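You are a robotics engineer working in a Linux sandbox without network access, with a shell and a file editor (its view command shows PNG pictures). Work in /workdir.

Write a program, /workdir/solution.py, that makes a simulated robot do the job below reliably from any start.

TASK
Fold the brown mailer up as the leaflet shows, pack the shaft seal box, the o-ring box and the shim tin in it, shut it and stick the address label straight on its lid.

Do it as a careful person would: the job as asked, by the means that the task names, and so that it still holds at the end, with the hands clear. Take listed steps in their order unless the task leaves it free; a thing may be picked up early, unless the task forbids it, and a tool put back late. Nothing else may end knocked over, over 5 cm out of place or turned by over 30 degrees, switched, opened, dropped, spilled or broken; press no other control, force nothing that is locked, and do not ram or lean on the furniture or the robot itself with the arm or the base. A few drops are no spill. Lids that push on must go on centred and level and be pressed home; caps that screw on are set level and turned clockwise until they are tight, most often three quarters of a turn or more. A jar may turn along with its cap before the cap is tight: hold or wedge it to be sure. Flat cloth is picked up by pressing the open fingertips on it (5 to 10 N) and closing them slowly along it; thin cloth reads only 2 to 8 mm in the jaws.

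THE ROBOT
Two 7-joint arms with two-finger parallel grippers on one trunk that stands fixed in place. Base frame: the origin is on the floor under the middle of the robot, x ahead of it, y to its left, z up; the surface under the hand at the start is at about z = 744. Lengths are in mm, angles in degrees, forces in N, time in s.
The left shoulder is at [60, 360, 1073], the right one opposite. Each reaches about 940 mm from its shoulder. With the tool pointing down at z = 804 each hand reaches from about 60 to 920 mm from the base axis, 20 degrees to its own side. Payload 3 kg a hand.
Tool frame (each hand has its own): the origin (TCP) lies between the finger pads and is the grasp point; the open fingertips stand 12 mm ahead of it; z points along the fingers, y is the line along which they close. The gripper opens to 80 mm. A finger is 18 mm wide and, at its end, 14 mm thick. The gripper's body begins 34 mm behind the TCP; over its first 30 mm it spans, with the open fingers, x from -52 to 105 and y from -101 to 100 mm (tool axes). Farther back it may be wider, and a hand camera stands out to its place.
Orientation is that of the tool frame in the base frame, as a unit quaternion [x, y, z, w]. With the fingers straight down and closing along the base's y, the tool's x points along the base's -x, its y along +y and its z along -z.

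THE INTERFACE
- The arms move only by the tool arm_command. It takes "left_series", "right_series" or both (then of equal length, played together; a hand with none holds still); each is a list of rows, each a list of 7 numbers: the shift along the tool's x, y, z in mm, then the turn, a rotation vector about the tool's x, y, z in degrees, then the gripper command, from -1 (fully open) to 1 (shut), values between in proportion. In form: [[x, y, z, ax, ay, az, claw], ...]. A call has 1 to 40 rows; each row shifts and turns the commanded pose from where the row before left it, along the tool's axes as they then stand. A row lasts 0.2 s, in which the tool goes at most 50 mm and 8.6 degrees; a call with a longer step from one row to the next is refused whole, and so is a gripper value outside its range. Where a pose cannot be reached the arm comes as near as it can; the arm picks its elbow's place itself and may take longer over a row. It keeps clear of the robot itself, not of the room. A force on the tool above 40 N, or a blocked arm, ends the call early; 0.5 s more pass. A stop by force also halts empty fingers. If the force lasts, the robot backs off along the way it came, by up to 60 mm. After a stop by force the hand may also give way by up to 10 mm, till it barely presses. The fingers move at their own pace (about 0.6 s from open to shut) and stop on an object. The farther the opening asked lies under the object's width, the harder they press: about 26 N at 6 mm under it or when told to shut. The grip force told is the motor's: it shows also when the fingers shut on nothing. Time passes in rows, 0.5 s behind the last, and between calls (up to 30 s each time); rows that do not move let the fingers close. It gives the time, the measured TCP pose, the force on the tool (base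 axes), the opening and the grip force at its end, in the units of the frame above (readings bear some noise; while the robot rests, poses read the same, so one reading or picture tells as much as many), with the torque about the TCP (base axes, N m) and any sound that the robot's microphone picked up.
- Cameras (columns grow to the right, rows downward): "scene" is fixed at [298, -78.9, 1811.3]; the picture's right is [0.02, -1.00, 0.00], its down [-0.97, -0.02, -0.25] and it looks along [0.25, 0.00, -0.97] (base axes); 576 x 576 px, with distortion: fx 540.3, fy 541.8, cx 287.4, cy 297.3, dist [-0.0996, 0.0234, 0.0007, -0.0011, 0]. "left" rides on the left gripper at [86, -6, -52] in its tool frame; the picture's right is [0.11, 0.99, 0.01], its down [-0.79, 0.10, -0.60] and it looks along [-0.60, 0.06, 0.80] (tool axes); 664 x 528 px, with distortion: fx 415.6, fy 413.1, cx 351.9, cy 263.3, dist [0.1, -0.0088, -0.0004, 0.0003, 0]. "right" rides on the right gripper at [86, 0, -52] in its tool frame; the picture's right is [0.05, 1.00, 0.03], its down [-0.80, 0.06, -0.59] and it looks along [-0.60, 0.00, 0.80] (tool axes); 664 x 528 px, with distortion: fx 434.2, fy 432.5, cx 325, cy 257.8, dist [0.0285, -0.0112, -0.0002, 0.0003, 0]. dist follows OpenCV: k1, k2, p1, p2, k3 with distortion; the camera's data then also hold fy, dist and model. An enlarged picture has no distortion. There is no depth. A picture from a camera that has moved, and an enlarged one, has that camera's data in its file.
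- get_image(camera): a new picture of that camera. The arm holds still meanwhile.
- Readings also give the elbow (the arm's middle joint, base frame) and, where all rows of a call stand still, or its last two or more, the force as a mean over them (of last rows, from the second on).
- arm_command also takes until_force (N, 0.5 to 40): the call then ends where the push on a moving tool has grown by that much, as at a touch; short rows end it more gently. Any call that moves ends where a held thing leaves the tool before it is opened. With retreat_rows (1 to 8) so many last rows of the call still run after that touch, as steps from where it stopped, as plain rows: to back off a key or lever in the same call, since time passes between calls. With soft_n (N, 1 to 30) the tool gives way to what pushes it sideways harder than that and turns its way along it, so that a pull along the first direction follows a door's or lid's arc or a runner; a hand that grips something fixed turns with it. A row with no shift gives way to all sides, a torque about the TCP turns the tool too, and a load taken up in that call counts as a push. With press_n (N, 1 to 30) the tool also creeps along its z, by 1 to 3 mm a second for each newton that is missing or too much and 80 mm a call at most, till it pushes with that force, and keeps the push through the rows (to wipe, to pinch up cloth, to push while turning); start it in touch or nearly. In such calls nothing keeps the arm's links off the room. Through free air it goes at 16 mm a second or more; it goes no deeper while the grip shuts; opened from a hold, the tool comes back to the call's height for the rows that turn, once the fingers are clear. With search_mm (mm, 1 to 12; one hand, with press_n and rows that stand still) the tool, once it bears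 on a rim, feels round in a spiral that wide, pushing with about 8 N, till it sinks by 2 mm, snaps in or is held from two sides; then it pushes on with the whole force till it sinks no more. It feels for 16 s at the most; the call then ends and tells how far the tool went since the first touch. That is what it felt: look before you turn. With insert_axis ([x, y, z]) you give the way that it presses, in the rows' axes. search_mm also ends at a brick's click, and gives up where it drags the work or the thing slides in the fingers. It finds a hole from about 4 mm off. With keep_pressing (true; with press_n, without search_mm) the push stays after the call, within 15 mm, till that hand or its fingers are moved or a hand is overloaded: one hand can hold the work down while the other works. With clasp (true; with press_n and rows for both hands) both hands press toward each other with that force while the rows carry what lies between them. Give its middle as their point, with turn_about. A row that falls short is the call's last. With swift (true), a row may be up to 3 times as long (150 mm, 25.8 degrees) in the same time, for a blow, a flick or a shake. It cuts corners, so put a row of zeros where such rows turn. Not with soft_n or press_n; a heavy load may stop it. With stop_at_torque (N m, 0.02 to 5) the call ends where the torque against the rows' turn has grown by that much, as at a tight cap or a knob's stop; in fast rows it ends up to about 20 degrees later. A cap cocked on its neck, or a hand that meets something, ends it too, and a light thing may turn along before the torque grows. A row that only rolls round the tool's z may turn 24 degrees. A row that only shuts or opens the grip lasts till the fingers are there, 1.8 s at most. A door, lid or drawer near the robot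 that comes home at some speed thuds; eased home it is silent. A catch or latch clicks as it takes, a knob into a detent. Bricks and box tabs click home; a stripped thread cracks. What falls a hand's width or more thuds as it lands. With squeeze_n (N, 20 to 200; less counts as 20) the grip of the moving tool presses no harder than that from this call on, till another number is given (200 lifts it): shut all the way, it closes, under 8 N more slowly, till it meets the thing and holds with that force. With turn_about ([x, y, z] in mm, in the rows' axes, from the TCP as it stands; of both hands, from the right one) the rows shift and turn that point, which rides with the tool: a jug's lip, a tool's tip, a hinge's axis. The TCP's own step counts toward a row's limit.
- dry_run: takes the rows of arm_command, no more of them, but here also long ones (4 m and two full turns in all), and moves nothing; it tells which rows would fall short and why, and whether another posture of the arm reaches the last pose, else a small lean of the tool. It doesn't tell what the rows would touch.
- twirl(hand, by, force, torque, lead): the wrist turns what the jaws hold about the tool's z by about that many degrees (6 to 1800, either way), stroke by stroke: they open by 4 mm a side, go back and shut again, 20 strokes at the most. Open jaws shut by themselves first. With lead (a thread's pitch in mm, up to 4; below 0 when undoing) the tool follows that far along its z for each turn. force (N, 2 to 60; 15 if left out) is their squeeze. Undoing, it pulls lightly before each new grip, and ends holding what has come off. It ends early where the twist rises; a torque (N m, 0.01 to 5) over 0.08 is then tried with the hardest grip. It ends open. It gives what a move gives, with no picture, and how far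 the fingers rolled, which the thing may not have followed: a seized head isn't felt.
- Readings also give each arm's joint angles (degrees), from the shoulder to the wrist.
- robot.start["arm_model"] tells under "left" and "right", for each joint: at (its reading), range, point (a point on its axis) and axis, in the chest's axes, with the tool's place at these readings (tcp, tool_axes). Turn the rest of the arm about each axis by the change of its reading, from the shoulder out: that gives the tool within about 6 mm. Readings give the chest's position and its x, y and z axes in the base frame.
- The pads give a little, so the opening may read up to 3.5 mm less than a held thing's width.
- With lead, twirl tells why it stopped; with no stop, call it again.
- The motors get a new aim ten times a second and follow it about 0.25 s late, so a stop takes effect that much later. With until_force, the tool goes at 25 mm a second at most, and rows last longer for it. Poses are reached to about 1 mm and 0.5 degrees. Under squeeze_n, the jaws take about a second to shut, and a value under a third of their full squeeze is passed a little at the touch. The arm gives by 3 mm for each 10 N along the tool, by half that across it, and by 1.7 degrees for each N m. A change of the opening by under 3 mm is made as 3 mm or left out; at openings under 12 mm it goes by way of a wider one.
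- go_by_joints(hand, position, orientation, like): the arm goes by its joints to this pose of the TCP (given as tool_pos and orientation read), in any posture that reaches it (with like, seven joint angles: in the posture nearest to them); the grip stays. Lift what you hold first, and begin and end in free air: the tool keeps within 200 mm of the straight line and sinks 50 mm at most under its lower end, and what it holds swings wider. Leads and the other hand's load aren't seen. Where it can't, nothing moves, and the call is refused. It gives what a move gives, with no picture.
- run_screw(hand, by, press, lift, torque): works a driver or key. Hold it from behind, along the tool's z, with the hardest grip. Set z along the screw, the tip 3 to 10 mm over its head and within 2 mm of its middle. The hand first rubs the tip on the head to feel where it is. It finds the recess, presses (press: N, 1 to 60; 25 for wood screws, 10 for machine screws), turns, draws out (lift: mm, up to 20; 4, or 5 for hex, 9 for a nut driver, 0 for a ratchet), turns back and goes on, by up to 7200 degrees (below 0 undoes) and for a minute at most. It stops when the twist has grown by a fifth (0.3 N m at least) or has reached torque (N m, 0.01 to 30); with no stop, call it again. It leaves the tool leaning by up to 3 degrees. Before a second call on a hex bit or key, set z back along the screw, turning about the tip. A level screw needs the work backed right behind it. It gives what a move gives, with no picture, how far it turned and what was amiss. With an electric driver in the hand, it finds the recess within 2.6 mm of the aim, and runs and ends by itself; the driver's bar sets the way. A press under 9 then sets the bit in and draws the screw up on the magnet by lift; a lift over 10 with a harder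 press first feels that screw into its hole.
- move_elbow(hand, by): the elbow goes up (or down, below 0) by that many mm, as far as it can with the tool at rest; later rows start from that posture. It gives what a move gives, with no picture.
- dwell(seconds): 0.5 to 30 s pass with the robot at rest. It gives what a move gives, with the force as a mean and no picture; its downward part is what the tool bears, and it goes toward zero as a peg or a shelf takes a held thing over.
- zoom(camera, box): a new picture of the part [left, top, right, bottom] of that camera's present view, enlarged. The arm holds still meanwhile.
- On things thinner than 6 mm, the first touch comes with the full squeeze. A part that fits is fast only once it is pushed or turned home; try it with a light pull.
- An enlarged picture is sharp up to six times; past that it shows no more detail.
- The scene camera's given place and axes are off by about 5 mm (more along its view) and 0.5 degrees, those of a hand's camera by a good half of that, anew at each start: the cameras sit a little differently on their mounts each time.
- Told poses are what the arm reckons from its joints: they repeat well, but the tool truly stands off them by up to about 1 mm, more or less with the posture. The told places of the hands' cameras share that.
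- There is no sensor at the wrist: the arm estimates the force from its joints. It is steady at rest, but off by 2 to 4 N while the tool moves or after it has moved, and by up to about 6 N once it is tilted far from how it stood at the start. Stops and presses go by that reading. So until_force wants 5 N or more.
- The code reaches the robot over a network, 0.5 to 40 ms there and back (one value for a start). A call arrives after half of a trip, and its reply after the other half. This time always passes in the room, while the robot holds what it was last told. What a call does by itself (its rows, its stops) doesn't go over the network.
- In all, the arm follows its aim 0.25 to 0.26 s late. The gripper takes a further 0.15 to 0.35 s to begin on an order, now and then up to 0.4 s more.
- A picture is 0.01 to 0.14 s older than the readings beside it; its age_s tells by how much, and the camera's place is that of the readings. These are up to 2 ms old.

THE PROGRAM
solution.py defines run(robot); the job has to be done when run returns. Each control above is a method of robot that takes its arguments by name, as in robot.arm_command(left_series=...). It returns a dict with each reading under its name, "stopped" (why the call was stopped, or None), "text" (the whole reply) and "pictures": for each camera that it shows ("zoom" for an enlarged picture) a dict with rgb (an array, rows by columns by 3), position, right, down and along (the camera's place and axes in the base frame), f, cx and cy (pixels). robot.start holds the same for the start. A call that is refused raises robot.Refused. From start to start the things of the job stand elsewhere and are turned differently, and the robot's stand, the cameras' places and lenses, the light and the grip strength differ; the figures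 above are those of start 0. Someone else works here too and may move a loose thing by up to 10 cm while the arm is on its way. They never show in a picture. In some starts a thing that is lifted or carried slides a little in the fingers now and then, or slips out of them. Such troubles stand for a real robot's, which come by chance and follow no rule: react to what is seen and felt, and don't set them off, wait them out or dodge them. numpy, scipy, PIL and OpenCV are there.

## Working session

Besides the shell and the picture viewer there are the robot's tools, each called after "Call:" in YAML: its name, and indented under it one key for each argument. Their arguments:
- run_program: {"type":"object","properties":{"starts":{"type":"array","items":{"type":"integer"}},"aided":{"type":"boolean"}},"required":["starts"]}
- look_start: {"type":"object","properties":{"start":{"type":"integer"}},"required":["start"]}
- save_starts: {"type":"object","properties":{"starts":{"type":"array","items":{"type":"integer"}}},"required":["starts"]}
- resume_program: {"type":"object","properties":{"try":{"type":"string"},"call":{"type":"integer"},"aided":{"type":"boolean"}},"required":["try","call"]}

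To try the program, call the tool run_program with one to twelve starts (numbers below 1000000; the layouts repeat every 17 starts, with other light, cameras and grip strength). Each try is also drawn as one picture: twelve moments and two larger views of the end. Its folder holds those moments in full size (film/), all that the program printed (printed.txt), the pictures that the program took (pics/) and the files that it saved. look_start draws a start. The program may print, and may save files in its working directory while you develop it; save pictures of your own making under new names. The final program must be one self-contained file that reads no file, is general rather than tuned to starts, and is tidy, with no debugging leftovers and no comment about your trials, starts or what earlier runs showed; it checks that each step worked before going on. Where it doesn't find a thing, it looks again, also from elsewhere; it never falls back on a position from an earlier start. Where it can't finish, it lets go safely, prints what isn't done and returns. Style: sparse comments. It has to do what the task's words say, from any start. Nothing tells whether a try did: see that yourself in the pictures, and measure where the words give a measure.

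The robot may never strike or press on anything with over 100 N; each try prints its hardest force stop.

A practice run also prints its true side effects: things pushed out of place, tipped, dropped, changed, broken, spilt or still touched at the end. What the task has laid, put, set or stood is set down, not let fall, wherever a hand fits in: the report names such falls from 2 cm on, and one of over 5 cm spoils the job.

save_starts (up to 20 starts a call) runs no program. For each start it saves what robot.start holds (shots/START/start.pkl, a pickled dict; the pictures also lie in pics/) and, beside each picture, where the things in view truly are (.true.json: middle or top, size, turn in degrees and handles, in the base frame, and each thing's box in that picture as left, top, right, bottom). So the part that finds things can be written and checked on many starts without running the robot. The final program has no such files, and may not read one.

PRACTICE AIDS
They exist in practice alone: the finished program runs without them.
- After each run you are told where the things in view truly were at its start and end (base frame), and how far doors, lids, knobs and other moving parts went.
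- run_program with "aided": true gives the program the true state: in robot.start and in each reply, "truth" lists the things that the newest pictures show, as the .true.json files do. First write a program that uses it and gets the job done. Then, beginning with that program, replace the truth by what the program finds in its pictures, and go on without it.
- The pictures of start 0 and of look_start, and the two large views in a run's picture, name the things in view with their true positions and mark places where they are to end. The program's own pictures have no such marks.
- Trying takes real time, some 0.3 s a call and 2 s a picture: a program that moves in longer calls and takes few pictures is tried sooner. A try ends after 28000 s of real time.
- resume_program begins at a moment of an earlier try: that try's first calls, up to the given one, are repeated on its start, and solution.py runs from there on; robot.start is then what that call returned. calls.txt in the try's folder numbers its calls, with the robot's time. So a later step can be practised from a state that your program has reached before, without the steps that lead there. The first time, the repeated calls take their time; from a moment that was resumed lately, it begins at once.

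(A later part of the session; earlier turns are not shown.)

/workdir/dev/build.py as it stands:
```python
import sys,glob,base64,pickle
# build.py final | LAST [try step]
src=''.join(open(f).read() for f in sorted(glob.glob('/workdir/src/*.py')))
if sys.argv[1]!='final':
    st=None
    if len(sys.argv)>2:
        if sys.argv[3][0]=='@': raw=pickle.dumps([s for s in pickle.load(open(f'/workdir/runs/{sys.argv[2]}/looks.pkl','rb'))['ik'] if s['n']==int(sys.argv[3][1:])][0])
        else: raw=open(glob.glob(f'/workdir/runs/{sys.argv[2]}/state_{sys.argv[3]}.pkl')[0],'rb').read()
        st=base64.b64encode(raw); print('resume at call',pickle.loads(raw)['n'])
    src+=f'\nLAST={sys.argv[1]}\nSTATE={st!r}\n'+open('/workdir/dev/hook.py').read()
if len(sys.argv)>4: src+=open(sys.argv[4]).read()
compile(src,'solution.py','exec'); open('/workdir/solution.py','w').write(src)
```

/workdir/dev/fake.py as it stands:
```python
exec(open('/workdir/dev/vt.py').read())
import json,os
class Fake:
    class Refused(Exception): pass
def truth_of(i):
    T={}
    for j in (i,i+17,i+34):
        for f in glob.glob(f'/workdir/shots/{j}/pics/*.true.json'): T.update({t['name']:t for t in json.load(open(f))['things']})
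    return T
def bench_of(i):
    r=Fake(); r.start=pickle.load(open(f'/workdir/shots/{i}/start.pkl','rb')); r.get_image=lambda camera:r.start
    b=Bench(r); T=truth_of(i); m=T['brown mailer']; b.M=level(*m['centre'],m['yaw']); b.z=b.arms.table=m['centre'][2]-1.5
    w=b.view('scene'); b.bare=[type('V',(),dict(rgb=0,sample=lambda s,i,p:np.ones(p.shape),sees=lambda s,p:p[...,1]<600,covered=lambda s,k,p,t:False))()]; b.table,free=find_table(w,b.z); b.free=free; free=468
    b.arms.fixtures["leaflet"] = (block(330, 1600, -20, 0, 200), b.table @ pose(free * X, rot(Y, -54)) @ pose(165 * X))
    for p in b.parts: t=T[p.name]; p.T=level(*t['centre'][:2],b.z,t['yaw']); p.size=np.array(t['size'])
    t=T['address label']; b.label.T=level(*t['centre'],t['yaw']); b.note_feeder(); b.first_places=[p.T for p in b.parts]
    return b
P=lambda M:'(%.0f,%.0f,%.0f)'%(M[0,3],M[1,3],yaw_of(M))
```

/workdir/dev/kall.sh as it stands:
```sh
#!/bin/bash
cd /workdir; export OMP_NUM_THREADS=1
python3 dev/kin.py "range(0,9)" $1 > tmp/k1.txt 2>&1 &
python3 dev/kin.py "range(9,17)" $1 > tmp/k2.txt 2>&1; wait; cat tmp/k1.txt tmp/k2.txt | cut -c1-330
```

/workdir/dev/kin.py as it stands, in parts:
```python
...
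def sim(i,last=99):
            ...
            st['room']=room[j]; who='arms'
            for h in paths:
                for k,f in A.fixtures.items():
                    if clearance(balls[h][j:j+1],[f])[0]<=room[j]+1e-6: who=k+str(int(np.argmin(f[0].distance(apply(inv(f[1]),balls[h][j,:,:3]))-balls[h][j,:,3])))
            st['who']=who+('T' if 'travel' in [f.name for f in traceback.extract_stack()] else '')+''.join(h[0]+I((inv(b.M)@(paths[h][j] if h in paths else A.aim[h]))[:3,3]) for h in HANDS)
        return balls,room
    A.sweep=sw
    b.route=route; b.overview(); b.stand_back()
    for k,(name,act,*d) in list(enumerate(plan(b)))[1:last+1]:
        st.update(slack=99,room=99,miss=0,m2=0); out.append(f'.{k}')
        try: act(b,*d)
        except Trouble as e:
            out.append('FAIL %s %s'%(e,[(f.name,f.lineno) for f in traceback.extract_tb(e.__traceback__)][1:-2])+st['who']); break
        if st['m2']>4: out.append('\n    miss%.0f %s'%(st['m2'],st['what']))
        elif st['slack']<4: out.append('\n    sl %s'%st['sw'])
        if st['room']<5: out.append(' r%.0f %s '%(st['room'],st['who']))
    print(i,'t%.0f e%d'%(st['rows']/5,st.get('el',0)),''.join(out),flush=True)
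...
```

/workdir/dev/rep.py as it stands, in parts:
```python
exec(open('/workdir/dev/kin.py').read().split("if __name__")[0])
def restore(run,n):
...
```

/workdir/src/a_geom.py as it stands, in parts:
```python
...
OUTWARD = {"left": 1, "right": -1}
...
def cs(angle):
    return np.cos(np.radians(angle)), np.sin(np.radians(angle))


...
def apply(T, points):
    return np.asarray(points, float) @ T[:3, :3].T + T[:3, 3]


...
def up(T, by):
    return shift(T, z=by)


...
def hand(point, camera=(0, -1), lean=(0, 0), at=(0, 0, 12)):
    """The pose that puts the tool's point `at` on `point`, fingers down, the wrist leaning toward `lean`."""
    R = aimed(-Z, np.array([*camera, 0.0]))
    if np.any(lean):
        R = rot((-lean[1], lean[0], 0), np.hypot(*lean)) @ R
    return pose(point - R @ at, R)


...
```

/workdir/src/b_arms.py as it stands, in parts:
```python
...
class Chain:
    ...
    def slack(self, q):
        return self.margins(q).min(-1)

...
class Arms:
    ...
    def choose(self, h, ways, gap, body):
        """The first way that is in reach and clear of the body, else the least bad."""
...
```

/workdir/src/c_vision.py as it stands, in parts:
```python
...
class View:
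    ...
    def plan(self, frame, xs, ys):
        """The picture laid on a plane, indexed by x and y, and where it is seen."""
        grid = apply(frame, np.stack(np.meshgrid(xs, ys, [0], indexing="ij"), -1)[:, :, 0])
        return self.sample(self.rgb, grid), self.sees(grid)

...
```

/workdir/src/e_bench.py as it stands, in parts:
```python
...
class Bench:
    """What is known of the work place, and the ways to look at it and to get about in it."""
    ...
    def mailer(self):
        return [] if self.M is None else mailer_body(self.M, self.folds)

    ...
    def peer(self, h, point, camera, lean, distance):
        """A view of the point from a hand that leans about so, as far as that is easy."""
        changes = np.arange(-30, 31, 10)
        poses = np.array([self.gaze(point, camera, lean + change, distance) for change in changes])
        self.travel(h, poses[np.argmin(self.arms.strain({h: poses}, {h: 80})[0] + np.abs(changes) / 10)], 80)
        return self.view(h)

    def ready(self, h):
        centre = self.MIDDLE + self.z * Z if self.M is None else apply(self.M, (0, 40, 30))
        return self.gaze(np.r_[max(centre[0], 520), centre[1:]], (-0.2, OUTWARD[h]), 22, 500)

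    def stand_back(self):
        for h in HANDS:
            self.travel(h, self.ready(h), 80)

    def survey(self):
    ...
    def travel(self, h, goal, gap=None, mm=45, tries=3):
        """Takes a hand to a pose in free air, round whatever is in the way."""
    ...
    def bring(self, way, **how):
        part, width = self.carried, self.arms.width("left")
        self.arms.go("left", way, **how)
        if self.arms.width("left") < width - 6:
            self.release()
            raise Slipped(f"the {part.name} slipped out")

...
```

```bash
cd /workdir && dev/ed <<'EOF'
@@@
            lacks = (wanted - room).max() / 4, (miss.max() - 5) / 3, min(8, slack[0], slack[-1]) - slack.min()
            faults.append(np.linalg.norm(np.clip(lacks, 0, None)) + max(0, min(8, slack[0]) - slack[-1]) / 2)
===
            lacks = (wanted - room).max() / 4, (miss.max() - 5) / 3, min(8, slack[0]) - slack.min()
            faults.append(np.linalg.norm(np.clip(lacks, 0, None)))
EOF
python3 - <<'EOF'
p='/workdir/dev/kin.py'; s=open(p).read()
s=s.replace("""    for k,(name,act,*d) in list(enumerate(plan(b)))[1:last+1]:
""","""    def survey(b):
        for h,s in OUTWARD.items():
            for a in (((-1, 0), -20, 380), ((0, s), -10, 280), ((0.9, 0.44 * s), -15, 340)): b.peer(h,apply(b.M,(0,60,0)),*a)
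            b.travel(h,b.ready(h))
        b.travel('right',hand(apply(b.M,(0,90,51.5)),(-1,-1)),0); b.stand_back(); b.peer("left", (590, 490, b.z), (-0.7, 0.7), -25, 480); b.stand_back()
    Bench.survey=survey
    for k,(name,act,*d) in list(enumerate(plan(b)))[:last+1]:
""")
open(p,'w').write(s)
EOF
timeout 570 dev/kall.sh
```

```text
0 t710 e33 JJ.0.1.2a.3aa.4.5.6.7.8a.9a.10a.11.12.13
1 t765 e45 J.0.1aaa
    sl l(-166,-81,40) z(0,0) q(-94,36,64,160,-86,32,5) M(404,222,-105).2 c31(440,40,-90) c34(440,70,-90)a.3.4.5.6.7.8a.9a.10a.11.12.13
2 t722 e44 J.0.1.2.3aaa.4.5.6.7.8a.9a
    sl l(-220,-60,122) z(0,0) q(-105,36,93,161,-63,41,19) M(472,127,-89).10a.11.12.13
3 t819 e59 JJ.0.1a.2 c60(410,-20,-90) c60(410,40,-90) c43(440,220,-90) c34(410,40,-75) c33(410,40,-75)a
    sl lT(-294,-114,100) z(-2,-2) q(-90,52,93,161,-71,69,10) M(383,-16,-105).3.4.5.6.7.8a.9a.10a.11.12.13
4 t734 e47 JJ.0.1.2 c50(410,-50,-90) c51(410,-20,-90) c43(410,-20,-90) c43(380,10,-75) c50(410,-50,-90).3aaa.4.5.6.7.8a.9a.10a.11.12.13
5 t735 e43 JJ.0.1aaa.2.3.4.5.6.7.8a.9a.10a.11.12.13
6 t734 e41 JJ.0.1.2a.3aa.4.5.6.7.8a.9a
    sl l(-150,-60,122) z(0,0) q(-98,30,99,161,-53,37,18) M(466,136,-90).10a.11.12.13
7 t722 e48 JJ.0.1a.2 c47(500,160,-90) c38(500,160,-90).3.4.5.6.7.8a.9a.10a.11.12.13
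8 t768 e43 J.0.1 c63(423,19,-73)aa.2 c49(470,130,-90) c92(530,190,-105) c38(440,190,-90).3 c71(500,160,-75)a r-10 feeder13l(-57,-59,45)r(179,-11,55) .4a.5.6.7.8a.9a.10a.11.12.13
9 t742 e42 J.0.1aaa.2 c31(440,40,-90) c31(440,40,-90).3a.4.5.6.7.8a.9a.10a.11.12.13
10 t728 e41 JJ.0.1.2a.3aa.4a.5.6.7.8a.9a.10a.11.12.13
11 t704 e35 JJ.0.1.2 c46(590,130,-105)aa.3 c35(590,100,-90).4.5.6.7.8a.9a.10a.11.12.13
12 t726 e47 JJ.0.1a.2a.3.4a.5.6.7.8a.9a.10a.11.12.13
13 t714 e27 JJ.0.1aa r1 label13l(-160,81,10)r(165,-84,10) .2.3a.4.5.6.7.8a.9a.10a.11.12.13
14 t711 e36 JJ.0.1a.2.3aa.4.5.6.7.8a.9a.10a.11.12.13
15 t704 e44 J.0.1.2 c34(500,100,-90) c38(470,130,-90).3 c40(500,160,-75)a
    sl lT(-77,-64,173) z(3,0) q(-83,67,93,161,-78,49,-10) M(446,76,-86) r-5 label13l(-61,-62,63)r(214,-10,38) .4.5.6.7.8a.9a.10a
    sl l(-260,-117,124) z(0,0) q(-124,62,93,162,-78,65,-167) M(565,222,-73).11.12.13
16 t692 e33 JJ.0.1a.2 c61(590,-110,-105) c46(500,310,-105).3.4.5.6.7.8a.9a.10a.11.12.13
```

```bash
cd /workdir && dev/ed <<'EOF'
@@@
    aside = hand(apply(bench.M, (-150, -60, 110)), cs(turn))
    bench.bring([up(start, height - start[2, 3]), aside, bench.M @ over], mm=35)
===
    ways = [[up(start, height - start[2, 3]), hand(apply(bench.M, (-150, by, 110)), cs(turn)), bench.M @ over]
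            for by in (-60, -25, 10)]
    bench.bring(bench.arms.choose("left", ways, 80, bench.mailer()), mm=35)
EOF
OMP_NUM_THREADS=1 python3 dev/kin.py "[2]" 10 & OMP_NUM_THREADS=1 python3 dev/kin.py "[6]" 10; wait; cd /workdir; python3 dev/build.py 13
```

```text
2 t597 e36 J.0.1.2.3aaa.4.5.6.7.8a.9a.10a
6 t598 e32 JJ.0.1.2a.3aa.4.5.6.7.8a.9a.10a
```

Call:
run_program:
  starts: [105,118,102,103,104,107,108,109,110,116]
  aided: true

```text
start 105: the program ran to its end; ended at 1122 s after 746 calls; force stops 1, the hardest at 46 N; side effects: none; picture: runs/086_start105/film.png
truly, at the start (base frame, mm): brown mailer middle [557.0, -10.0, 749.0], turned 43.0 degrees; shaft seal box middle [350.0, 300.0, 757.0], turned 125.0 degrees; brown mailer inside top [555.0, -7.0, 751.0], turned 43.0 degrees; o-ring box middle [479.0, 342.0, 757.0], turned 1.0 degrees; shim tin middle [562.0, 287.0, 757.0], turned 91.0 degrees; address label middle [513.0, -346.0, 823.0], turned -117.0 degrees; brown mailer front wall middle [619.0, -76.0, 749.0], turned to 0.0 degrees (shut 90.0, open 0.0); brown mailer left front ear middle [533.0, -154.0, 749.0], turned to -0.0 degrees (shut 90.0, open 0.0); mailer leaflet middle [840.0, -211.0, 881.0], turned -95.0 degrees; brown mailer right front ear middle [703.0, 3.0, 749.0], turned to -0.0 degrees (shut 90.0, open 0.0); brown mailer left outer wall middle [466.0, -95.0, 749.0], turned to -0.0 degrees (shut 90.0, open 0.0); brown mailer left wall top middle [440.0, -119.0, 749.0], turned to 0.0 degrees (shut 90.0, open 0.0); brown mailer right outer wall middle [649.0, 75.0, 749.0], turned to -0.0 degrees (shut 90.0, open 0.0); brown mailer left inner wall middle [415.0, -142.0, 749.0], turned to 0.0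 degrees (shut 90.0, open 0.0); brown mailer back wall middle [496.0, 57.0, 749.0], turned to -0.0 degrees (shut 90.0, open 0.0); brown mailer right wall top middle [675.0, 98.0, 749.0], turned to 0.0 degrees (shut 90.0, open 0.0)
truly, at the end (base frame, mm): brown mailer middle [528.0, 7.0, 749.0], turned -106.0 degrees; address label middle [526.0, -13.0, 812.0], turned -106.0 degrees; label feeder middle [549.0, -364.0, 785.0], turned -117.0 degrees; brown mailer left wall top middle [553.0, 93.0, 813.0], turned to 81.3 degrees (shut 90.0, open 0.0); brown mailer right wall top middle [504.0, -80.0, 813.0], turned to 80.3 degrees (shut 90.0, open 0.0); brown mailer left outer wall middle [554.0, 96.0, 781.0], turned to 89.6 degrees (shut 90.0, open 0.0); brown mailer left lid wing middle [552.0, 85.0, 787.0], turned to 89.7 degrees (shut 90.0, open 0.0); brown mailer left inner wall middle [552.0, 90.0, 782.0], turned to 97.9 degrees (shut 90.0, open 0.0); brown mailer right outer wall middle [503.0, -83.0, 781.0], turned to 89.6 degrees (shut 90.0, open 0.0); brown mailer right lid wing middle [507.0, -72.0, 787.0], turned to 91.9 degrees (shut 90.0, open 0.0); brown mailer right inner wall middle [505.0, -77.0, 783.0], turned to 99.0 degrees (shut 90.0, open 0.0); brown mailer lid middle [529.0, 6.0, 810.0], turned to 91.3 degrees (shut 90.0, open 0.0); brown mailer front wall middle [471.0, 23.0, 781.0], turned to 89.4 degrees (shut 90.0, open 0.0); brown mailer tuck flap middle [474.0, 22.0, 780.0], turned to 88.3 degrees (shut 90.0, open 0.0); mailer leaflet middle [840.0, -211.0, 881.0], turned -95.0 degrees; brown mailer back wall middle [585.0, -10.0, 781.0], turned to 91.0 degrees (shut 90.0, open 0.0)
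truly, parts that move: brown mailer front wall turns from 90 (shut) to 0 (open) degrees: 0 at the start, 0 to 128 on the way, 89.4 at the end; brown mailer left front ear turns from 90 (shut) to 0 (open) degrees: -0 at the start, -0 to 153.8 on the way, 89.5 at the end; brown mailer right front ear turns from 90 (shut) to 0 (open) degrees: -0 at the start, -0 to 153.3 on the way, 89.5 at the end; brown mailer left outer wall turns from 90 (shut) to 0 (open) degrees: -0 at the start, -0.3 to 90.4 on the way, 89.6 at the end; brown mailer left wall top turns from 90 (shut) to 0 (open) degrees: 0 at the start, -0.2 to 98.6 on the way, 81.3 at the end; brown mailer right outer wall turns from 90 (shut) to 0 (open) degrees: -0 at the start, -0.1 to 90.4 on the way, 89.6 at the end; brown mailer left inner wall turns from 90 (shut) to 0 (open) degrees: 0 at the start, 0 to 110.1 on the way, 97.9 at the end; brown mailer back wall turns from 90 (shut) to 0 (open) degrees: -0 at the start, -0 to 148.4 on the way, 91 at the end

start 118: the program ran to its end; ended at 918 s after 612 calls; force stops 0; side effects: none; picture: runs/086_start118/film.png
truly, at the start (base frame, mm): brown mailer middle [581.0, 110.0, 742.0], turned -67.0 degrees; shaft seal box middle [753.0, 468.0, 750.0], turned 95.0 degrees; brown mailer inside top [585.0, 112.0, 743.0], turned -67.0 degrees; o-ring box middle [635.0, 385.0, 748.0], turned 128.0 degrees; shim tin middle [528.0, 385.0, 749.0], turned -80.0 degrees; address label middle [738.0, -91.0, 815.0], turned -117.0 degrees; label feeder middle [774.0, -109.0, 778.0], turned -117.0 degrees; brown mailer right inner wall middle [656.0, -69.0, 742.0], turned to 0.0 degrees (shut 90.0, open 0.0); brown mailer right wall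 top middle [643.0, -37.0, 742.0], turned to 0.0 degrees (shut 90.0, open 0.0); brown mailer right outer wall middle [630.0, -5.0, 742.0], turned to -0.0 degrees (shut 90.0, open 0.0); brown mailer right front ear middle [544.0, -31.0, 742.0], turned to -0.0 degrees (shut 90.0, open 0.0); brown mailer right back ear middle [708.0, 37.0, 742.0], turned to 0.0 degrees (shut 90.0, open 0.0); brown mailer left inner wall middle [506.0, 289.0, 742.0], turned to 0.0 degrees (shut 90.0, open 0.0); brown mailer left wall top middle [520.0, 258.0, 742.0], turned to 0.0 degrees (shut 90.0, open 0.0); brown mailer left back ear middle [619.0, 252.0, 742.0], turned to 0.0 degrees (shut 90.0, open 0.0); brown mailer left outer wall middle [533.0, 225.0, 742.0], turned to -0.0 degrees (shut 90.0, open 0.0)
truly, at the end (base frame, mm): brown mailer middle [530.0, 186.0, 742.0], turned -121.0 degrees; address label middle [517.0, 172.0, 804.0], turned -121.0 degrees; brown mailer left wall top middle [576.0, 264.0, 805.0], turned to 81.2 degrees (shut 90.0, open 0.0); brown mailer right wall top middle [484.0, 109.0, 805.0], turned to 81.2 degrees (shut 90.0, open 0.0); brown mailer left lid wing middle [573.0, 257.0, 779.0], turned to 89.1 degrees (shut 90.0, open 0.0); brown mailer left outer wall middle [578.0, 267.0, 773.0], turned to 89.6 degrees (shut 90.0, open 0.0); brown mailer left inner wall middle [574.0, 261.0, 775.0], turned to 98.1 degrees (shut 90.0, open 0.0); brown mailer right outer wall middle [482.0, 106.0, 773.0], turned to 89.6 degrees (shut 90.0, open 0.0); brown mailer right lid wing middle [489.0, 115.0, 779.0], turned to 90.2 degrees (shut 90.0, open 0.0); brown mailer right inner wall middle [486.0, 112.0, 775.0], turned to 98.1 degrees (shut 90.0, open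 0.0); brown mailer lid middle [531.0, 186.0, 802.0], turned to 91.5 degrees (shut 90.0, open 0.0); brown mailer front wall middle [479.0, 216.0, 773.0], turned to 89.4 degrees (shut 90.0, open 0.0); brown mailer tuck flap middle [482.0, 215.0, 772.0], turned to 88.1 degrees (shut 90.0, open 0.0); label feeder middle [774.0, -109.0, 778.0], turned -117.0 degrees; brown mailer back wall middle [581.0, 156.0, 773.0], turned to 90.8 degrees (shut 90.0, open 0.0)
truly, parts that move: brown mailer right inner wall turns from 90 (shut) to 0 (open) degrees: 0 at the start, 0 to 105.8 on the way, 98.1 at the end; brown mailer right wall top turns from 90 (shut) to 0 (open) degrees: 0 at the start, -0.1 to 98.3 on the way, 81.2 at the end; brown mailer right outer wall turns from 90 (shut) to 0 (open) degrees: -0 at the start, -0 to 90.4 on the way, 89.6 at the end; brown mailer right front ear turns from 90 (shut) to 0 (open) degrees: -0 at the start, -0 to 150.1 on the way, 89.5 at the end; brown mailer right back ear turns from 90 (shut) to 0 (open) degrees: 0 at the start, -33 to 152.6 on the way, 89.5 at the end; brown mailer left inner wall turns from 90 (shut) to 0 (open) degrees: 0 at the start, 0 to 109.8 on the way, 98.1 at the end; brown mailer left wall top turns from 90 (shut) to 0 (open) degrees: 0 at the start, 0 to 99.5 on the way, 81.2 at the end; brown mailer left back ear turns from 90 (shut) to 0 (open) degrees: 0 at the start, -33 to 154.5 on the way, 89.5 at the end

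start 102: the program ran to its end; ended at 897 s after 592 calls; force stops 0; side effects: none; picture: runs/086_start102/film.png
truly, at the start (base frame, mm): brown mailer middle [491.0, -153.0, 746.0], turned -80.0 degrees; shaft seal box middle [556.0, 132.0, 754.0], turned -136.0 degrees; brown mailer inside top [495.0, -152.0, 747.0], turned -80.0 degrees; o-ring box middle [678.0, 228.0, 753.0], turned -42.0 degrees; shim tin middle [584.0, 208.0, 752.0], turned -35.0 degrees; address label middle [621.0, -365.0, 819.0], turned -129.0 degrees; brown mailer right outer wall middle [513.0, -276.0, 746.0], turned to -0.0 degrees (shut 90.0, open 0.0); brown mailer right back ear middle [599.0, -251.0, 746.0], turned to 0.0 degrees (shut 90.0, open 0.0); brown mailer back wall middle [580.0, -136.0, 746.0], turned to -0.0 degrees (shut 90.0, open 0.0); brown mailer right wall top middle [519.0, -310.0, 746.0], turned to 0.0 degrees (shut 90.0, open 0.0); brown mailer right inner wall middle [525.0, -344.0, 746.0], turned to 0.0 degrees (shut 90.0, open 0.0); brown mailer right front ear middle [424.0, -283.0, 746.0], turned to -0.0 degrees (shut 90.0, open 0.0); brown mailer front wall middle [402.0, -169.0, 746.0], turned to 0.0 degrees (shut 90.0, open 0.0); brown mailer right lid wing middle [687.0, -224.0, 746.0], turned to 0.0 degrees (shut 90.0, open 0.0); brown mailer lid middle [667.0, -121.0, 746.0], turned to -0.0 degrees (shut 90.0, open 0.0); label feeder middle [653.0, -391.0, 782.0], turned -129.0 degrees
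truly, at the end (base frame, mm): brown mailer middle [528.0, 40.0, 746.0], turned -106.0 degrees; address label middle [523.0, 20.0, 808.0], turned -106.0 degrees; brown mailer left wall top middle [552.0, 127.0, 809.0], turned to 80.6 degrees (shut 90.0, open 0.0); brown mailer right wall top middle [503.0, -47.0, 809.0], turned to 81.4 degrees (shut 90.0, open 0.0); brown mailer left front ear middle [520.0, 136.0, 776.0], turned to 89.5 degrees (shut 90.0, open 0.0); label feeder middle [653.0, -391.0, 782.0], turned -129.0 degrees; brown mailer left outer wall middle [553.0, 130.0, 777.0], turned to 89.6 degrees (shut 90.0, open 0.0); brown mailer left lid wing middle [551.0, 119.0, 783.0], turned to 90.4 degrees (shut 90.0, open 0.0); brown mailer left inner wall middle [551.0, 123.0, 779.0], turned to 98.6 degrees (shut 90.0, open 0.0); brown mailer right outer wall middle [502.0, -50.0, 777.0], turned to 89.6 degrees (shut 90.0, open 0.0); brown mailer right lid wing middle [506.0, -40.0, 783.0], turned to 89.1 degrees (shut 90.0, open 0.0); brown mailer right inner wall middle [504.0, -43.0, 779.0], turned to 97.9 degrees (shut 90.0, open 0.0); brown mailer lid middle [528.0, 40.0, 806.0], turned to 91.5 degrees (shut 90.0, open 0.0); brown mailer front wall middle [471.0, 56.0, 777.0], turned to 89.4 degrees (shut 90.0, open 0.0); brown mailer tuck flap middle [474.0, 55.0, 776.0], turned to 88.1 degrees (shut 90.0, open 0.0); brown mailer back wall middle [584.0, 24.0, 777.0], turned to 90.8 degrees (shut 90.0, open 0.0)
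truly, parts that move: brown mailer right outer wall turns from 90 (shut) to 0 (open) degrees: -0 at the start, -0 to 90.4 on the way, 89.6 at the end; brown mailer right back ear turns from 90 (shut) to 0 (open) degrees: 0 at the start, -30.4 to 150.2 on the way, 89.5 at the end; brown mailer back wall turns from 90 (shut) to 0 (open) degrees: -0 at the start, -0 to 148.8 on the way, 90.8 at the end; brown mailer right wall top turns from 90 (shut) to 0 (open) degrees: 0 at the start, -0.1 to 94.9 on the way, 81.4 at the end; brown mailer right inner wall turns from 90 (shut) to 0 (open) degrees: 0 at the start, 0 to 108.2 on the way, 97.9 at the end; brown mailer right front ear turns from 90 (shut) to 0 (open) degrees: -0 at the start, -0 to 151.9 on the way, 89.5 at the end; brown mailer front wall turns from 90 (shut) to 0 (open) degrees: 0 at the start, 0 to 127.8 on the way, 89.4 at the end; brown mailer right lid wing turns from 90 (shut) to 0 (open) degrees: 0 at the start, 0 to 151.4 on the way, 89.1 at the end

start 103: the program ran to its end; ended at 954 s after 645 calls; force stops 0; side effects: none; picture: runs/086_start103/film.png
truly, at the start (base frame, mm): brown mailer middle [491.0, 109.0, 738.0], turned -174.0 degrees; shaft seal box middle [461.0, 314.0, 746.0], turned 170.0 degrees; brown mailer inside top [492.0, 105.0, 740.0], turned -174.0 degrees; o-ring box middle [638.0, 330.0, 746.0], turned -61.0 degrees; shim tin middle [386.0, 312.0, 746.0], turned -145.0 degrees; address label middle [342.0, -312.0, 812.0], turned -103.0 degrees; brown mailer tuck flap middle [520.0, -155.0, 738.0], turned to -0.0 degrees (shut 90.0, open 0.0); brown mailer lid middle [511.0, -70.0, 738.0], turned to -0.0 degrees (shut 90.0, open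 0.0); brown mailer left lid wing middle [615.0, -59.0, 738.0], turned to 0.0 degrees (shut 90.0, open 0.0); brown mailer back wall middle [501.0, 18.0, 738.0], turned to -0.0 degrees (shut 90.0, open 0.0); brown mailer right lid wing middle [406.0, -82.0, 738.0], turned to 0.0 degrees (shut 90.0, open 0.0); brown mailer left back ear middle [616.0, 32.0, 738.0], turned to 0.0 degrees (shut 90.0, open 0.0); brown mailer front wall middle [482.0, 198.0, 738.0], turned to 0.0 degrees (shut 90.0, open 0.0); brown mailer left front ear middle [597.0, 210.0, 738.0], turned to -0.0 degrees (shut 90.0, open 0.0); brown mailer right back ear middle [385.0, 7.0, 738.0], turned to 0.0 degrees (shut 90.0, open 0.0); label feeder middle [382.0, -321.0, 774.0], turned -103.0 degrees
truly, at the end (base frame, mm): brown mailer middle [531.0, -50.0, 738.0], turned -105.0 degrees; address label middle [525.0, -71.0, 801.0], turned -105.0 degrees; label feeder middle [382.0, -321.0, 774.0], turned -103.0 degrees; brown mailer left wall top middle [553.0, 37.0, 802.0], turned to 81.9 degrees (shut 90.0, open 0.0); brown mailer right wall top middle [508.0, -137.0, 802.0], turned to 82.7 degrees (shut 90.0, open 0.0); brown mailer left outer wall middle [554.0, 40.0, 770.0], turned to 89.6 degrees (shut 90.0, open 0.0); brown mailer left lid wing middle [552.0, 29.0, 776.0], turned to 89.1 degrees (shut 90.0, open 0.0); brown mailer left inner wall middle [552.0, 33.0, 771.0], turned to 97.4 degrees (shut 90.0, open 0.0); brown mailer right outer wall middle [507.0, -141.0, 770.0], turned to 89.6 degrees (shut 90.0, open 0.0); brown mailer right lid wing middle [511.0, -129.0, 776.0], turned to 92.4 degrees (shut 90.0, open 0.0); brown mailer right inner wall middle [509.0, -134.0, 771.0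], turned to 96.6 degrees (shut 90.0, open 0.0); brown mailer right front ear middle [476.0, -129.0, 769.0], turned to 89.5 degrees (shut 90.0, open 0.0); brown mailer lid middle [531.0, -50.0, 799.0], turned to 91.3 degrees (shut 90.0, open 0.0); brown mailer front wall middle [473.0, -35.0, 770.0], turned to 89.4 degrees (shut 90.0, open 0.0); brown mailer tuck flap middle [476.0, -36.0, 769.0], turned to 88.3 degrees (shut 90.0, open 0.0); brown mailer back wall middle [587.0, -65.0, 770.0], turned to 91.0 degrees (shut 90.0, open 0.0)
truly, parts that move: brown mailer tuck flap turns from 90 (shut) to 0 (open) degrees: -0 at the start, -0.2 to 133 on the way, 88.3 at the end; brown mailer lid turns from 90 (shut) to 0 (open) degrees: -0 at the start, -116.6 to 91.3 on the way, 91.3 at the end; brown mailer left lid wing turns from 90 (shut) to 0 (open) degrees: 0 at the start, -0.1 to 148.5 on the way, 89.1 at the end; brown mailer back wall turns from 90 (shut) to 0 (open) degrees: -0 at the start, -0 to 149.4 on the way, 91 at the end; brown mailer right lid wing turns from 90 (shut) to 0 (open) degrees: 0 at the start, 0 to 157.1 on the way, 92.4 at the end; brown mailer left back ear turns from 90 (shut) to 0 (open) degrees: 0 at the start, -32.7 to 153.7 on the way, 89.5 at the end; brown mailer front wall turns from 90 (shut) to 0 (open) degrees: 0 at the start, 0 to 127.8 on the way, 89.4 at the end; brown mailer left front ear turns from 90 (shut) to 0 (open) degrees: -0 at the start, -0 to 151.9 on the way, 89.5 at the end

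start 104: the program ran to its end; ended at 954 s after 636 calls; force stops 1, the hardest at 40 N; side effects: none; picture: runs/086_start104/film.png
truly, at the start (base frame, mm): brown mailer middle [507.0, 47.0, 738.0], turned -101.0 degrees; shaft seal box middle [405.0, 345.0, 746.0], turned -42.0 degrees; brown mailer inside top [511.0, 46.0, 739.0], turned -101.0 degrees; o-ring box middle [531.0, 398.0, 745.0], turned -133.0 degrees; shim tin middle [661.0, 312.0, 745.0], turned 175.0 degrees; address label middle [680.0, -230.0, 811.0], turned -50.0 degrees; brown mailer right outer wall middle [483.0, -76.0, 738.0], turned to -0.0 degrees (shut 90.0, open 0.0); brown mailer right wall top middle [476.0, -110.0, 738.0], turned to 0.0 degrees (shut 90.0, open 0.0); brown mailer left inner wall middle [544.0, 237.0, 738.0], turned to 0.0 degrees (shut 90.0, open 0.0); brown mailer right inner wall middle [469.0, -144.0, 738.0], turned to 0.0 degrees (shut 90.0, open 0.0); brown mailer right front ear middle [397.0, -50.0, 738.0], turned to -0.0 degrees (shut 90.0, open 0.0); brown mailer right back ear middle [572.0, -85.0, 738.0], turned to 0.0 degrees (shut 90.0, open 0.0); brown mailer left wall top middle [537.0, 203.0, 738.0], turned to 0.0 degrees (shut 90.0, open 0.0); brown mailer front wall middle [418.0, 64.0, 738.0], turned to 0.0 degrees (shut 90.0, open 0.0); brown mailer back wall middle [596.0, 29.0, 738.0], turned to -0.0 degrees (shut 90.0, open 0.0); brown mailer left front ear middle [442.0, 178.0, 738.0], turned to -0.0 degrees (shut 90.0, open 0.0)
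truly, at the end (base frame, mm): brown mailer middle [528.0, 130.0, 738.0], turned -121.0 degrees; address label middle [516.0, 112.0, 800.0], turned -121.0 degrees; brown mailer left wall top middle [575.0, 207.0, 801.0], turned to 81.3 degrees (shut 90.0, open 0.0); brown mailer left front ear middle [546.0, 224.0, 768.0], turned to 89.5 degrees (shut 90.0, open 0.0); brown mailer right wall top middle [482.0, 52.0, 802.0], turned to 80.0 degrees (shut 90.0, open 0.0); brown mailer left lid wing middle [571.0, 200.0, 775.0], turned to 89.1 degrees (shut 90.0, open 0.0); brown mailer left outer wall middle [576.0, 210.0, 770.0], turned to 89.6 degrees (shut 90.0, open 0.0); brown mailer left inner wall middle [573.0, 204.0, 771.0], turned to 98.0 degrees (shut 90.0, open 0.0); label feeder middle [711.0, -204.0, 774.0], turned -50.0 degrees; brown mailer lid middle [529.0, 130.0, 799.0], turned to 91.4 degrees (shut 90.0, open 0.0); brown mailer right outer wall middle [480.0, 50.0, 770.0], turned to 89.6 degrees (shut 90.0, open 0.0); brown mailer right lid wing middle [487.0, 59.0, 775.0], turned to 89.1 degrees (shut 90.0, open 0.0); brown mailer front wall middle [477.0, 160.0, 769.0], turned to 89.4 degrees (shut 90.0, open 0.0); brown mailer right inner wall middle [484.0, 56.0, 771.0], turned to 99.2 degrees (shut 90.0, open 0.0); brown mailer tuck flap middle [480.0, 159.0, 768.0], turned to 88.2 degrees (shut 90.0, open 0.0); brown mailer back wall middle [579.0, 100.0, 770.0], turned to 90.9 degrees (shut 90.0, open 0.0)
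truly, parts that move: brown mailer right outer wall turns from 90 (shut) to 0 (open) degrees: -0 at the start, -0 to 90.4 on the way, 89.6 at the end; brown mailer right wall top turns from 90 (shut) to 0 (open) degrees: 0 at the start, 0 to 94.2 on the way, 80 at the end; brown mailer left inner wall turns from 90 (shut) to 0 (open) degrees: 0 at the start, -0.1 to 110.3 on the way, 98 at the end; brown mailer right inner wall turns from 90 (shut) to 0 (open) degrees: 0 at the start, 0 to 110.3 on the way, 99.2 at the end; brown mailer right front ear turns from 90 (shut) to 0 (open) degrees: -0 at the start, -0 to 151.6 on the way, 89.5 at the end; brown mailer right back ear turns from 90 (shut) to 0 (open) degrees: 0 at the start, -36.5 to 149 on the way, 89.5 at the end; brown mailer left wall top turns from 90 (shut) to 0 (open) degrees: 0 at the start, -0.2 to 98.3 on the way, 81.3 at the end; brown mailer front wall turns from 90 (shut) to 0 (open) degrees: 0 at the start, 0 to 128.1 on the way, 89.4 at the end

start 107: the program ran to its end; ended at 952 s after 645 calls; force stops 2, the hardest at 61 N; side effects: none; picture: runs/086_start107/film.png
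truly, at the start (base frame, mm): brown mailer middle [452.0, -5.0, 744.0], turned -112.0 degrees; shaft seal box middle [406.0, 226.0, 751.0], turned -11.0 degrees; brown mailer inside top [456.0, -6.0, 745.0], turned -112.0 degrees; o-ring box middle [679.0, 152.0, 751.0], turned -105.0 degrees; shim tin middle [357.0, 166.0, 751.0], turned 19.0 degrees; address label middle [581.0, -270.0, 817.0], turned -96.0 degrees; label feeder middle [621.0, -275.0, 780.0], turned -96.0 degrees; brown mailer right lid wing middle [579.0, -170.0, 744.0], turned to 0.0 degrees (shut 90.0, open 0.0); brown mailer tuck flap middle [697.0, -105.0, 744.0], turned to -0.0 degrees (shut 90.0, open 0.0); brown mailer lid middle [618.0, -73.0, 744.0], turned to -0.0 degrees (shut 90.0, open 0.0); brown mailer left inner wall middle [526.0, 175.0, 744.0], turned to 0.0 degrees (shut 90.0, open 0.0); brown mailer right back ear middle [491.0, -146.0, 744.0], turned to 0.0 degrees (shut 90.0, open 0.0); brown mailer left wall top middle [513.0, 143.0, 744.0], turned to 0.0 degrees (shut 90.0, open 0.0); brown mailer back wall middle [536.0, -39.0, 744.0], turned to -0.0 degrees (shut 90.0, open 0.0); brown mailer left lid wing middle [659.0, 25.0, 744.0], turned to 0.0 degrees (shut 90.0, open 0.0); brown mailer left outer wall middle [500.0, 111.0, 744.0], turned to -0.0 degrees (shut 90.0, open 0.0)
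truly, at the end (base frame, mm): brown mailer middle [531.0, 8.0, 744.0], turned -105.0 degrees; address label middle [527.0, -11.0, 806.0], turned -106.0 degrees; label feeder middle [622.0, -275.0, 780.0], turned -96.0 degrees; brown mailer left wall top middle [555.0, 95.0, 807.0], turned to 86.9 degrees (shut 90.0, open 0.0); brown mailer right wall top middle [508.0, -79.0, 807.0], turned to 80.5 degrees (shut 90.0, open 0.0); brown mailer left outer wall middle [556.0, 98.0, 776.0], turned to 89.6 degrees (shut 90.0, open 0.0); brown mailer left lid wing middle [554.0, 87.0, 781.0], turned to 89.1 degrees (shut 90.0, open 0.0); brown mailer left inner wall middle [554.0, 91.0, 776.0], turned to 92.4 degrees (shut 90.0, open 0.0); brown mailer right outer wall middle [507.0, -83.0, 776.0], turned to 89.6 degrees (shut 90.0, open 0.0); brown mailer right lid wing middle [510.0, -72.0, 781.0], turned to 89.1 degrees (shut 90.0, open 0.0); brown mailer right inner wall middle [509.0, -76.0, 777.0], turned to 98.8 degrees (shut 90.0, open 0.0); brown mailer right front ear middle [476.0, -71.0, 774.0], turned to 89.5 degrees (shut 90.0, open 0.0); brown mailer lid middle [532.0, 8.0, 804.0], turned to 91.2 degrees (shut 90.0, open 0.0); brown mailer front wall middle [474.0, 23.0, 775.0], turned to 89.3 degrees (shut 90.0, open 0.0); brown mailer tuck flap middle [477.0, 22.0, 774.0], turned to 88.4 degrees (shut 90.0, open 0.0); brown mailer back wall middle [588.0, -8.0, 775.0], turned to 91.1 degrees (shut 90.0, open 0.0)
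truly, parts that move: brown mailer right lid wing turns from 90 (shut) to 0 (open) degrees: 0 at the start, -0.1 to 149.7 on the way, 89.1 at the end; brown mailer tuck flap turns from 90 (shut) to 0 (open) degrees: -0 at the start, -0.3 to 132.9 on the way, 88.4 at the end; brown mailer lid turns from 90 (shut) to 0 (open) degrees: -0 at the start, -115.9 to 91.3 on the way, 91.2 at the end; brown mailer left inner wall turns from 90 (shut) to 0 (open) degrees: 0 at the start, 0 to 110 on the way, 92.4 at the end; brown mailer right back ear turns from 90 (shut) to 0 (open) degrees: 0 at the start, -32.9 to 150.1 on the way, 89.5 at the end; brown mailer left wall top turns from 90 (shut) to 0 (open) degrees: 0 at the start, -0.2 to 99.4 on the way, 86.9 at the end; brown mailer back wall turns from 90 (shut) to 0 (open) degrees: -0 at the start, -0 to 149.4 on the way, 91.1 at the end; brown mailer left lid wing turns from 90 (shut) to 0 (open) degrees: 0 at the start, -0.4 to 153.4 on the way, 89.1 at the end

start 108: the program ran to its end; ended at 960 s after 654 calls; force stops 0; side effects: none; picture: runs/086_start108/film.png
truly, at the start (base frame, mm): brown mailer middle [525.0, -54.0, 751.0], turned -77.0 degrees; shaft seal box middle [713.0, 213.0, 759.0], turned -62.0 degrees; brown mailer inside top [529.0, -53.0, 753.0], turned -77.0 degrees; o-ring box middle [592.0, 296.0, 758.0], turned 131.0 degrees; shim tin middle [374.0, 261.0, 758.0], turned -72.0 degrees; address label middle [678.0, -276.0, 825.0], turned -94.0 degrees; brown mailer right outer wall middle [554.0, -175.0, 751.0], turned to -0.0 degrees (shut 90.0, open 0.0); brown mailer right wall top middle [562.0, -209.0, 751.0], turned to 0.0 degrees (shut 90.0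, open 0.0); brown mailer right back ear middle [639.0, -147.0, 751.0], turned to 0.0 degrees (shut 90.0, open 0.0); brown mailer right inner wall middle [570.0, -243.0, 751.0], turned to 0.0 degrees (shut 90.0, open 0.0); brown mailer right front ear middle [465.0, -187.0, 751.0], turned to -0.0 degrees (shut 90.0, open 0.0); brown mailer back wall middle [614.0, -33.0, 751.0], turned to -0.0 degrees (shut 90.0, open 0.0); brown mailer front wall middle [437.0, -74.0, 751.0], turned to 0.0 degrees (shut 90.0, open 0.0); label feeder middle [718.0, -279.0, 787.0], turned -94.0 degrees; brown mailer right lid wing middle [725.0, -115.0, 751.0], turned to 0.0 degrees (shut 90.0, open 0.0); brown mailer lid middle [700.0, -13.0, 751.0], turned to -0.0 degrees (shut 90.0, open 0.0)
truly, at the end (base frame, mm): brown mailer middle [531.0, 39.0, 751.0], turned -106.0 degrees; address label middle [520.0, 23.0, 813.0], turned -106.0 degrees; brown mailer left wall top middle [555.0, 126.0, 815.0], turned to 80.3 degrees (shut 90.0, open 0.0); brown mailer right wall top middle [507.0, -48.0, 815.0], turned to 80.4 degrees (shut 90.0, open 0.0); brown mailer left outer wall middle [556.0, 129.0, 783.0], turned to 89.6 degrees (shut 90.0, open 0.0); brown mailer left lid wing middle [554.0, 118.0, 788.0], turned to 89.1 degrees (shut 90.0, open 0.0); brown mailer left inner wall middle [554.0, 122.0, 784.0], turned to 99.0 degrees (shut 90.0, open 0.0); label feeder middle [718.0, -279.0, 787.0], turned -94.0 degrees; brown mailer right outer wall middle [506.0, -51.0, 783.0], turned to 89.6 degrees (shut 90.0, open 0.0); brown mailer right lid wing middle [510.0, -40.0, 788.0], turned to 89.3 degrees (shut 90.0, open 0.0); brown mailer right inner wall middle [508.0, -44.0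, 784.0], turned to 98.9 degrees (shut 90.0, open 0.0); brown mailer right front ear middle [475.0, -39.0, 782.0], turned to 89.5 degrees (shut 90.0, open 0.0); brown mailer lid middle [532.0, 39.0, 812.0], turned to 91.5 degrees (shut 90.0, open 0.0); brown mailer front wall middle [474.0, 55.0, 782.0], turned to 89.3 degrees (shut 90.0, open 0.0); brown mailer tuck flap middle [477.0, 54.0, 781.0], turned to 88.1 degrees (shut 90.0, open 0.0); brown mailer back wall middle [587.0, 23.0, 783.0], turned to 90.8 degrees (shut 90.0, open 0.0)
truly, parts that move: brown mailer right outer wall turns from 90 (shut) to 0 (open) degrees: -0 at the start, -3.2 to 90.4 on the way, 89.6 at the end; brown mailer right wall top turns from 90 (shut) to 0 (open) degrees: 0 at the start, -0.2 to 97.8 on the way, 80.4 at the end; brown mailer right back ear turns from 90 (shut) to 0 (open) degrees: 0 at the start, -31 to 150.2 on the way, 89.5 at the end; brown mailer right inner wall turns from 90 (shut) to 0 (open) degrees: 0 at the start, 0 to 109.8 on the way, 98.9 at the end; brown mailer right front ear turns from 90 (shut) to 0 (open) degrees: -0 at the start, -0.4 to 150.7 on the way, 89.5 at the end; brown mailer back wall turns from 90 (shut) to 0 (open) degrees: -0 at the start, -0 to 149 on the way, 90.8 at the end; brown mailer front wall turns from 90 (shut) to 0 (open) degrees: 0 at the start, -0.1 to 127.6 on the way, 89.3 at the end; brown mailer right lid wing turns from 90 (shut) to 0 (open) degrees: 0 at the start, 0 to 151.2 on the way, 89.3 at the end

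start 109: the program ran to its end; ended at 963 s after 624 calls; force stops 2, the hardest at 40 N; side effects: none; picture: runs/086_start109/film.png
truly, at the start (base frame, mm): brown mailer middle [514.0, 74.0, 741.0], turned -38.0 degrees; shaft seal box middle [426.0, 507.0, 748.0], turned 66.0 degrees; brown mailer inside top [516.0, 77.0, 743.0], turned -38.0 degrees; o-ring box middle [595.0, 405.0, 749.0], turned 22.0 degrees; shim tin middle [422.0, 332.0, 749.0], turned -151.0 degrees; address label middle [715.0, -159.0, 815.0], turned -78.0 degrees; brown mailer front wall middle [458.0, 3.0, 741.0], turned to 0.0 degrees (shut 90.0, open 0.0); brown mailer right front ear middle [550.0, -68.0, 741.0], turned to -0.0 degrees (shut 90.0, open 0.0); brown mailer right outer wall middle [612.0, -3.0, 741.0], turned to -0.0 degrees (shut 90.0, open 0.0); brown mailer left front ear middle [367.0, 76.0, 741.0], turned to -0.0 degrees (shut 90.0, open 0.0); brown mailer right wall top middle [640.0, -25.0, 741.0], turned to 0.0 degrees (shut 90.0, open 0.0); brown mailer left outer wall middle [416.0, 151.0, 741.0], turned to -0.0 degrees (shut 90.0, open 0.0); brown mailer right inner wall middle [667.0, -46.0, 741.0], turned to 0.0 degrees (shut 90.0, open 0.0); brown mailer back wall middle [570.0, 145.0, 741.0], turned to -0.0 degrees (shut 90.0, open 0.0); brown mailer right back ear middle [660.0, 73.0, 741.0], turned to 0.0 degrees (shut 90.0, open 0.0); brown mailer left lid wing middle [542.0, 281.0, 741.0], turned to 0.0 degrees (shut 90.0, open 0.0)
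truly, at the end (base frame, mm): brown mailer middle [483.0, 136.0, 741.0], turned -121.0 degrees; shim tin middle [480.0, 173.0, 752.0], turned -143.0 degrees; address label middle [471.0, 119.0, 814.0], turned -121.0 degrees; brown mailer left wall top middle [530.0, 213.0, 805.0], turned to 85.8 degrees (shut 90.0, open 0.0); brown mailer left front ear middle [502.0, 230.0, 772.0], turned to 89.5 degrees (shut 90.0, open 0.0); brown mailer left lid wing middle [524.0, 207.0, 789.0], turned to 88.8 degrees (shut 90.0, open 0.0); brown mailer right wall top middle [436.0, 59.0, 805.0], turned to 80.7 degrees (shut 90.0, open 0.0); brown mailer left outer wall middle [532.0, 216.0, 773.0], turned to 89.6 degrees (shut 90.0, open 0.0); brown mailer left inner wall middle [528.0, 210.0, 774.0], turned to 93.5 degrees (shut 90.0, open 0.0); brown mailer tuck flap middle [435.0, 165.0, 791.0], turned to 96.7 degrees (shut 90.0, open 0.0); brown mailer right lid wing middle [438.0, 67.0, 789.0], turned to 89.1 degrees (shut 90.0, open 0.0); brown mailer lid middle [484.0, 135.0, 812.0], turned to 81.8 degrees (shut 90.0, open 0.0); brown mailer right outer wall middle [435.0, 56.0, 773.0], turned to 89.6 degrees (shut 90.0, open 0.0); brown mailer right inner wall middle [438.0, 62.0, 775.0], turned to 98.6 degrees (shut 90.0, open 0.0); brown mailer front wall middle [432.0, 166.0, 773.0], turned to 89.4 degrees (shut 90.0, open 0.0); label feeder middle [754.0, -151.0, 777.0], turned -78.0 degrees
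truly, parts that move: brown mailer front wall turns from 90 (shut) to 0 (open) degrees: 0 at the start, 0 to 129.8 on the way, 89.4 at the end; brown mailer right front ear turns from 90 (shut) to 0 (open) degrees: -0 at the start, -0 to 153.7 on the way, 89.5 at the end; brown mailer right outer wall turns from 90 (shut) to 0 (open) degrees: -0 at the start, -0.7 to 90.4 on the way, 89.6 at the end; brown mailer left front ear turns from 90 (shut) to 0 (open) degrees: -0 at the start, -0 to 151 on the way, 89.5 at the end; brown mailer right wall top turns from 90 (shut) to 0 (open) degrees: 0 at the start, 0 to 95.7 on the way, 80.7 at the end; brown mailer left outer wall turns from 90 (shut) to 0 (open) degrees: -0 at the start, -0 to 90.2 on the way, 89.6 at the end; brown mailer right inner wall turns from 90 (shut) to 0 (open) degrees: 0 at the start, 0 to 110.7 on the way, 98.6 at the end; brown mailer back wall turns from 90 (shut) to 0 (open) degrees: -0 at the start, -0 to 149.6 on the way, 90.8 at the end

start 110: the program ran to its end; ended at 944 s after 636 calls; force stops 2, the hardest at 44 N; side effects: none; picture: runs/086_start110/film.png
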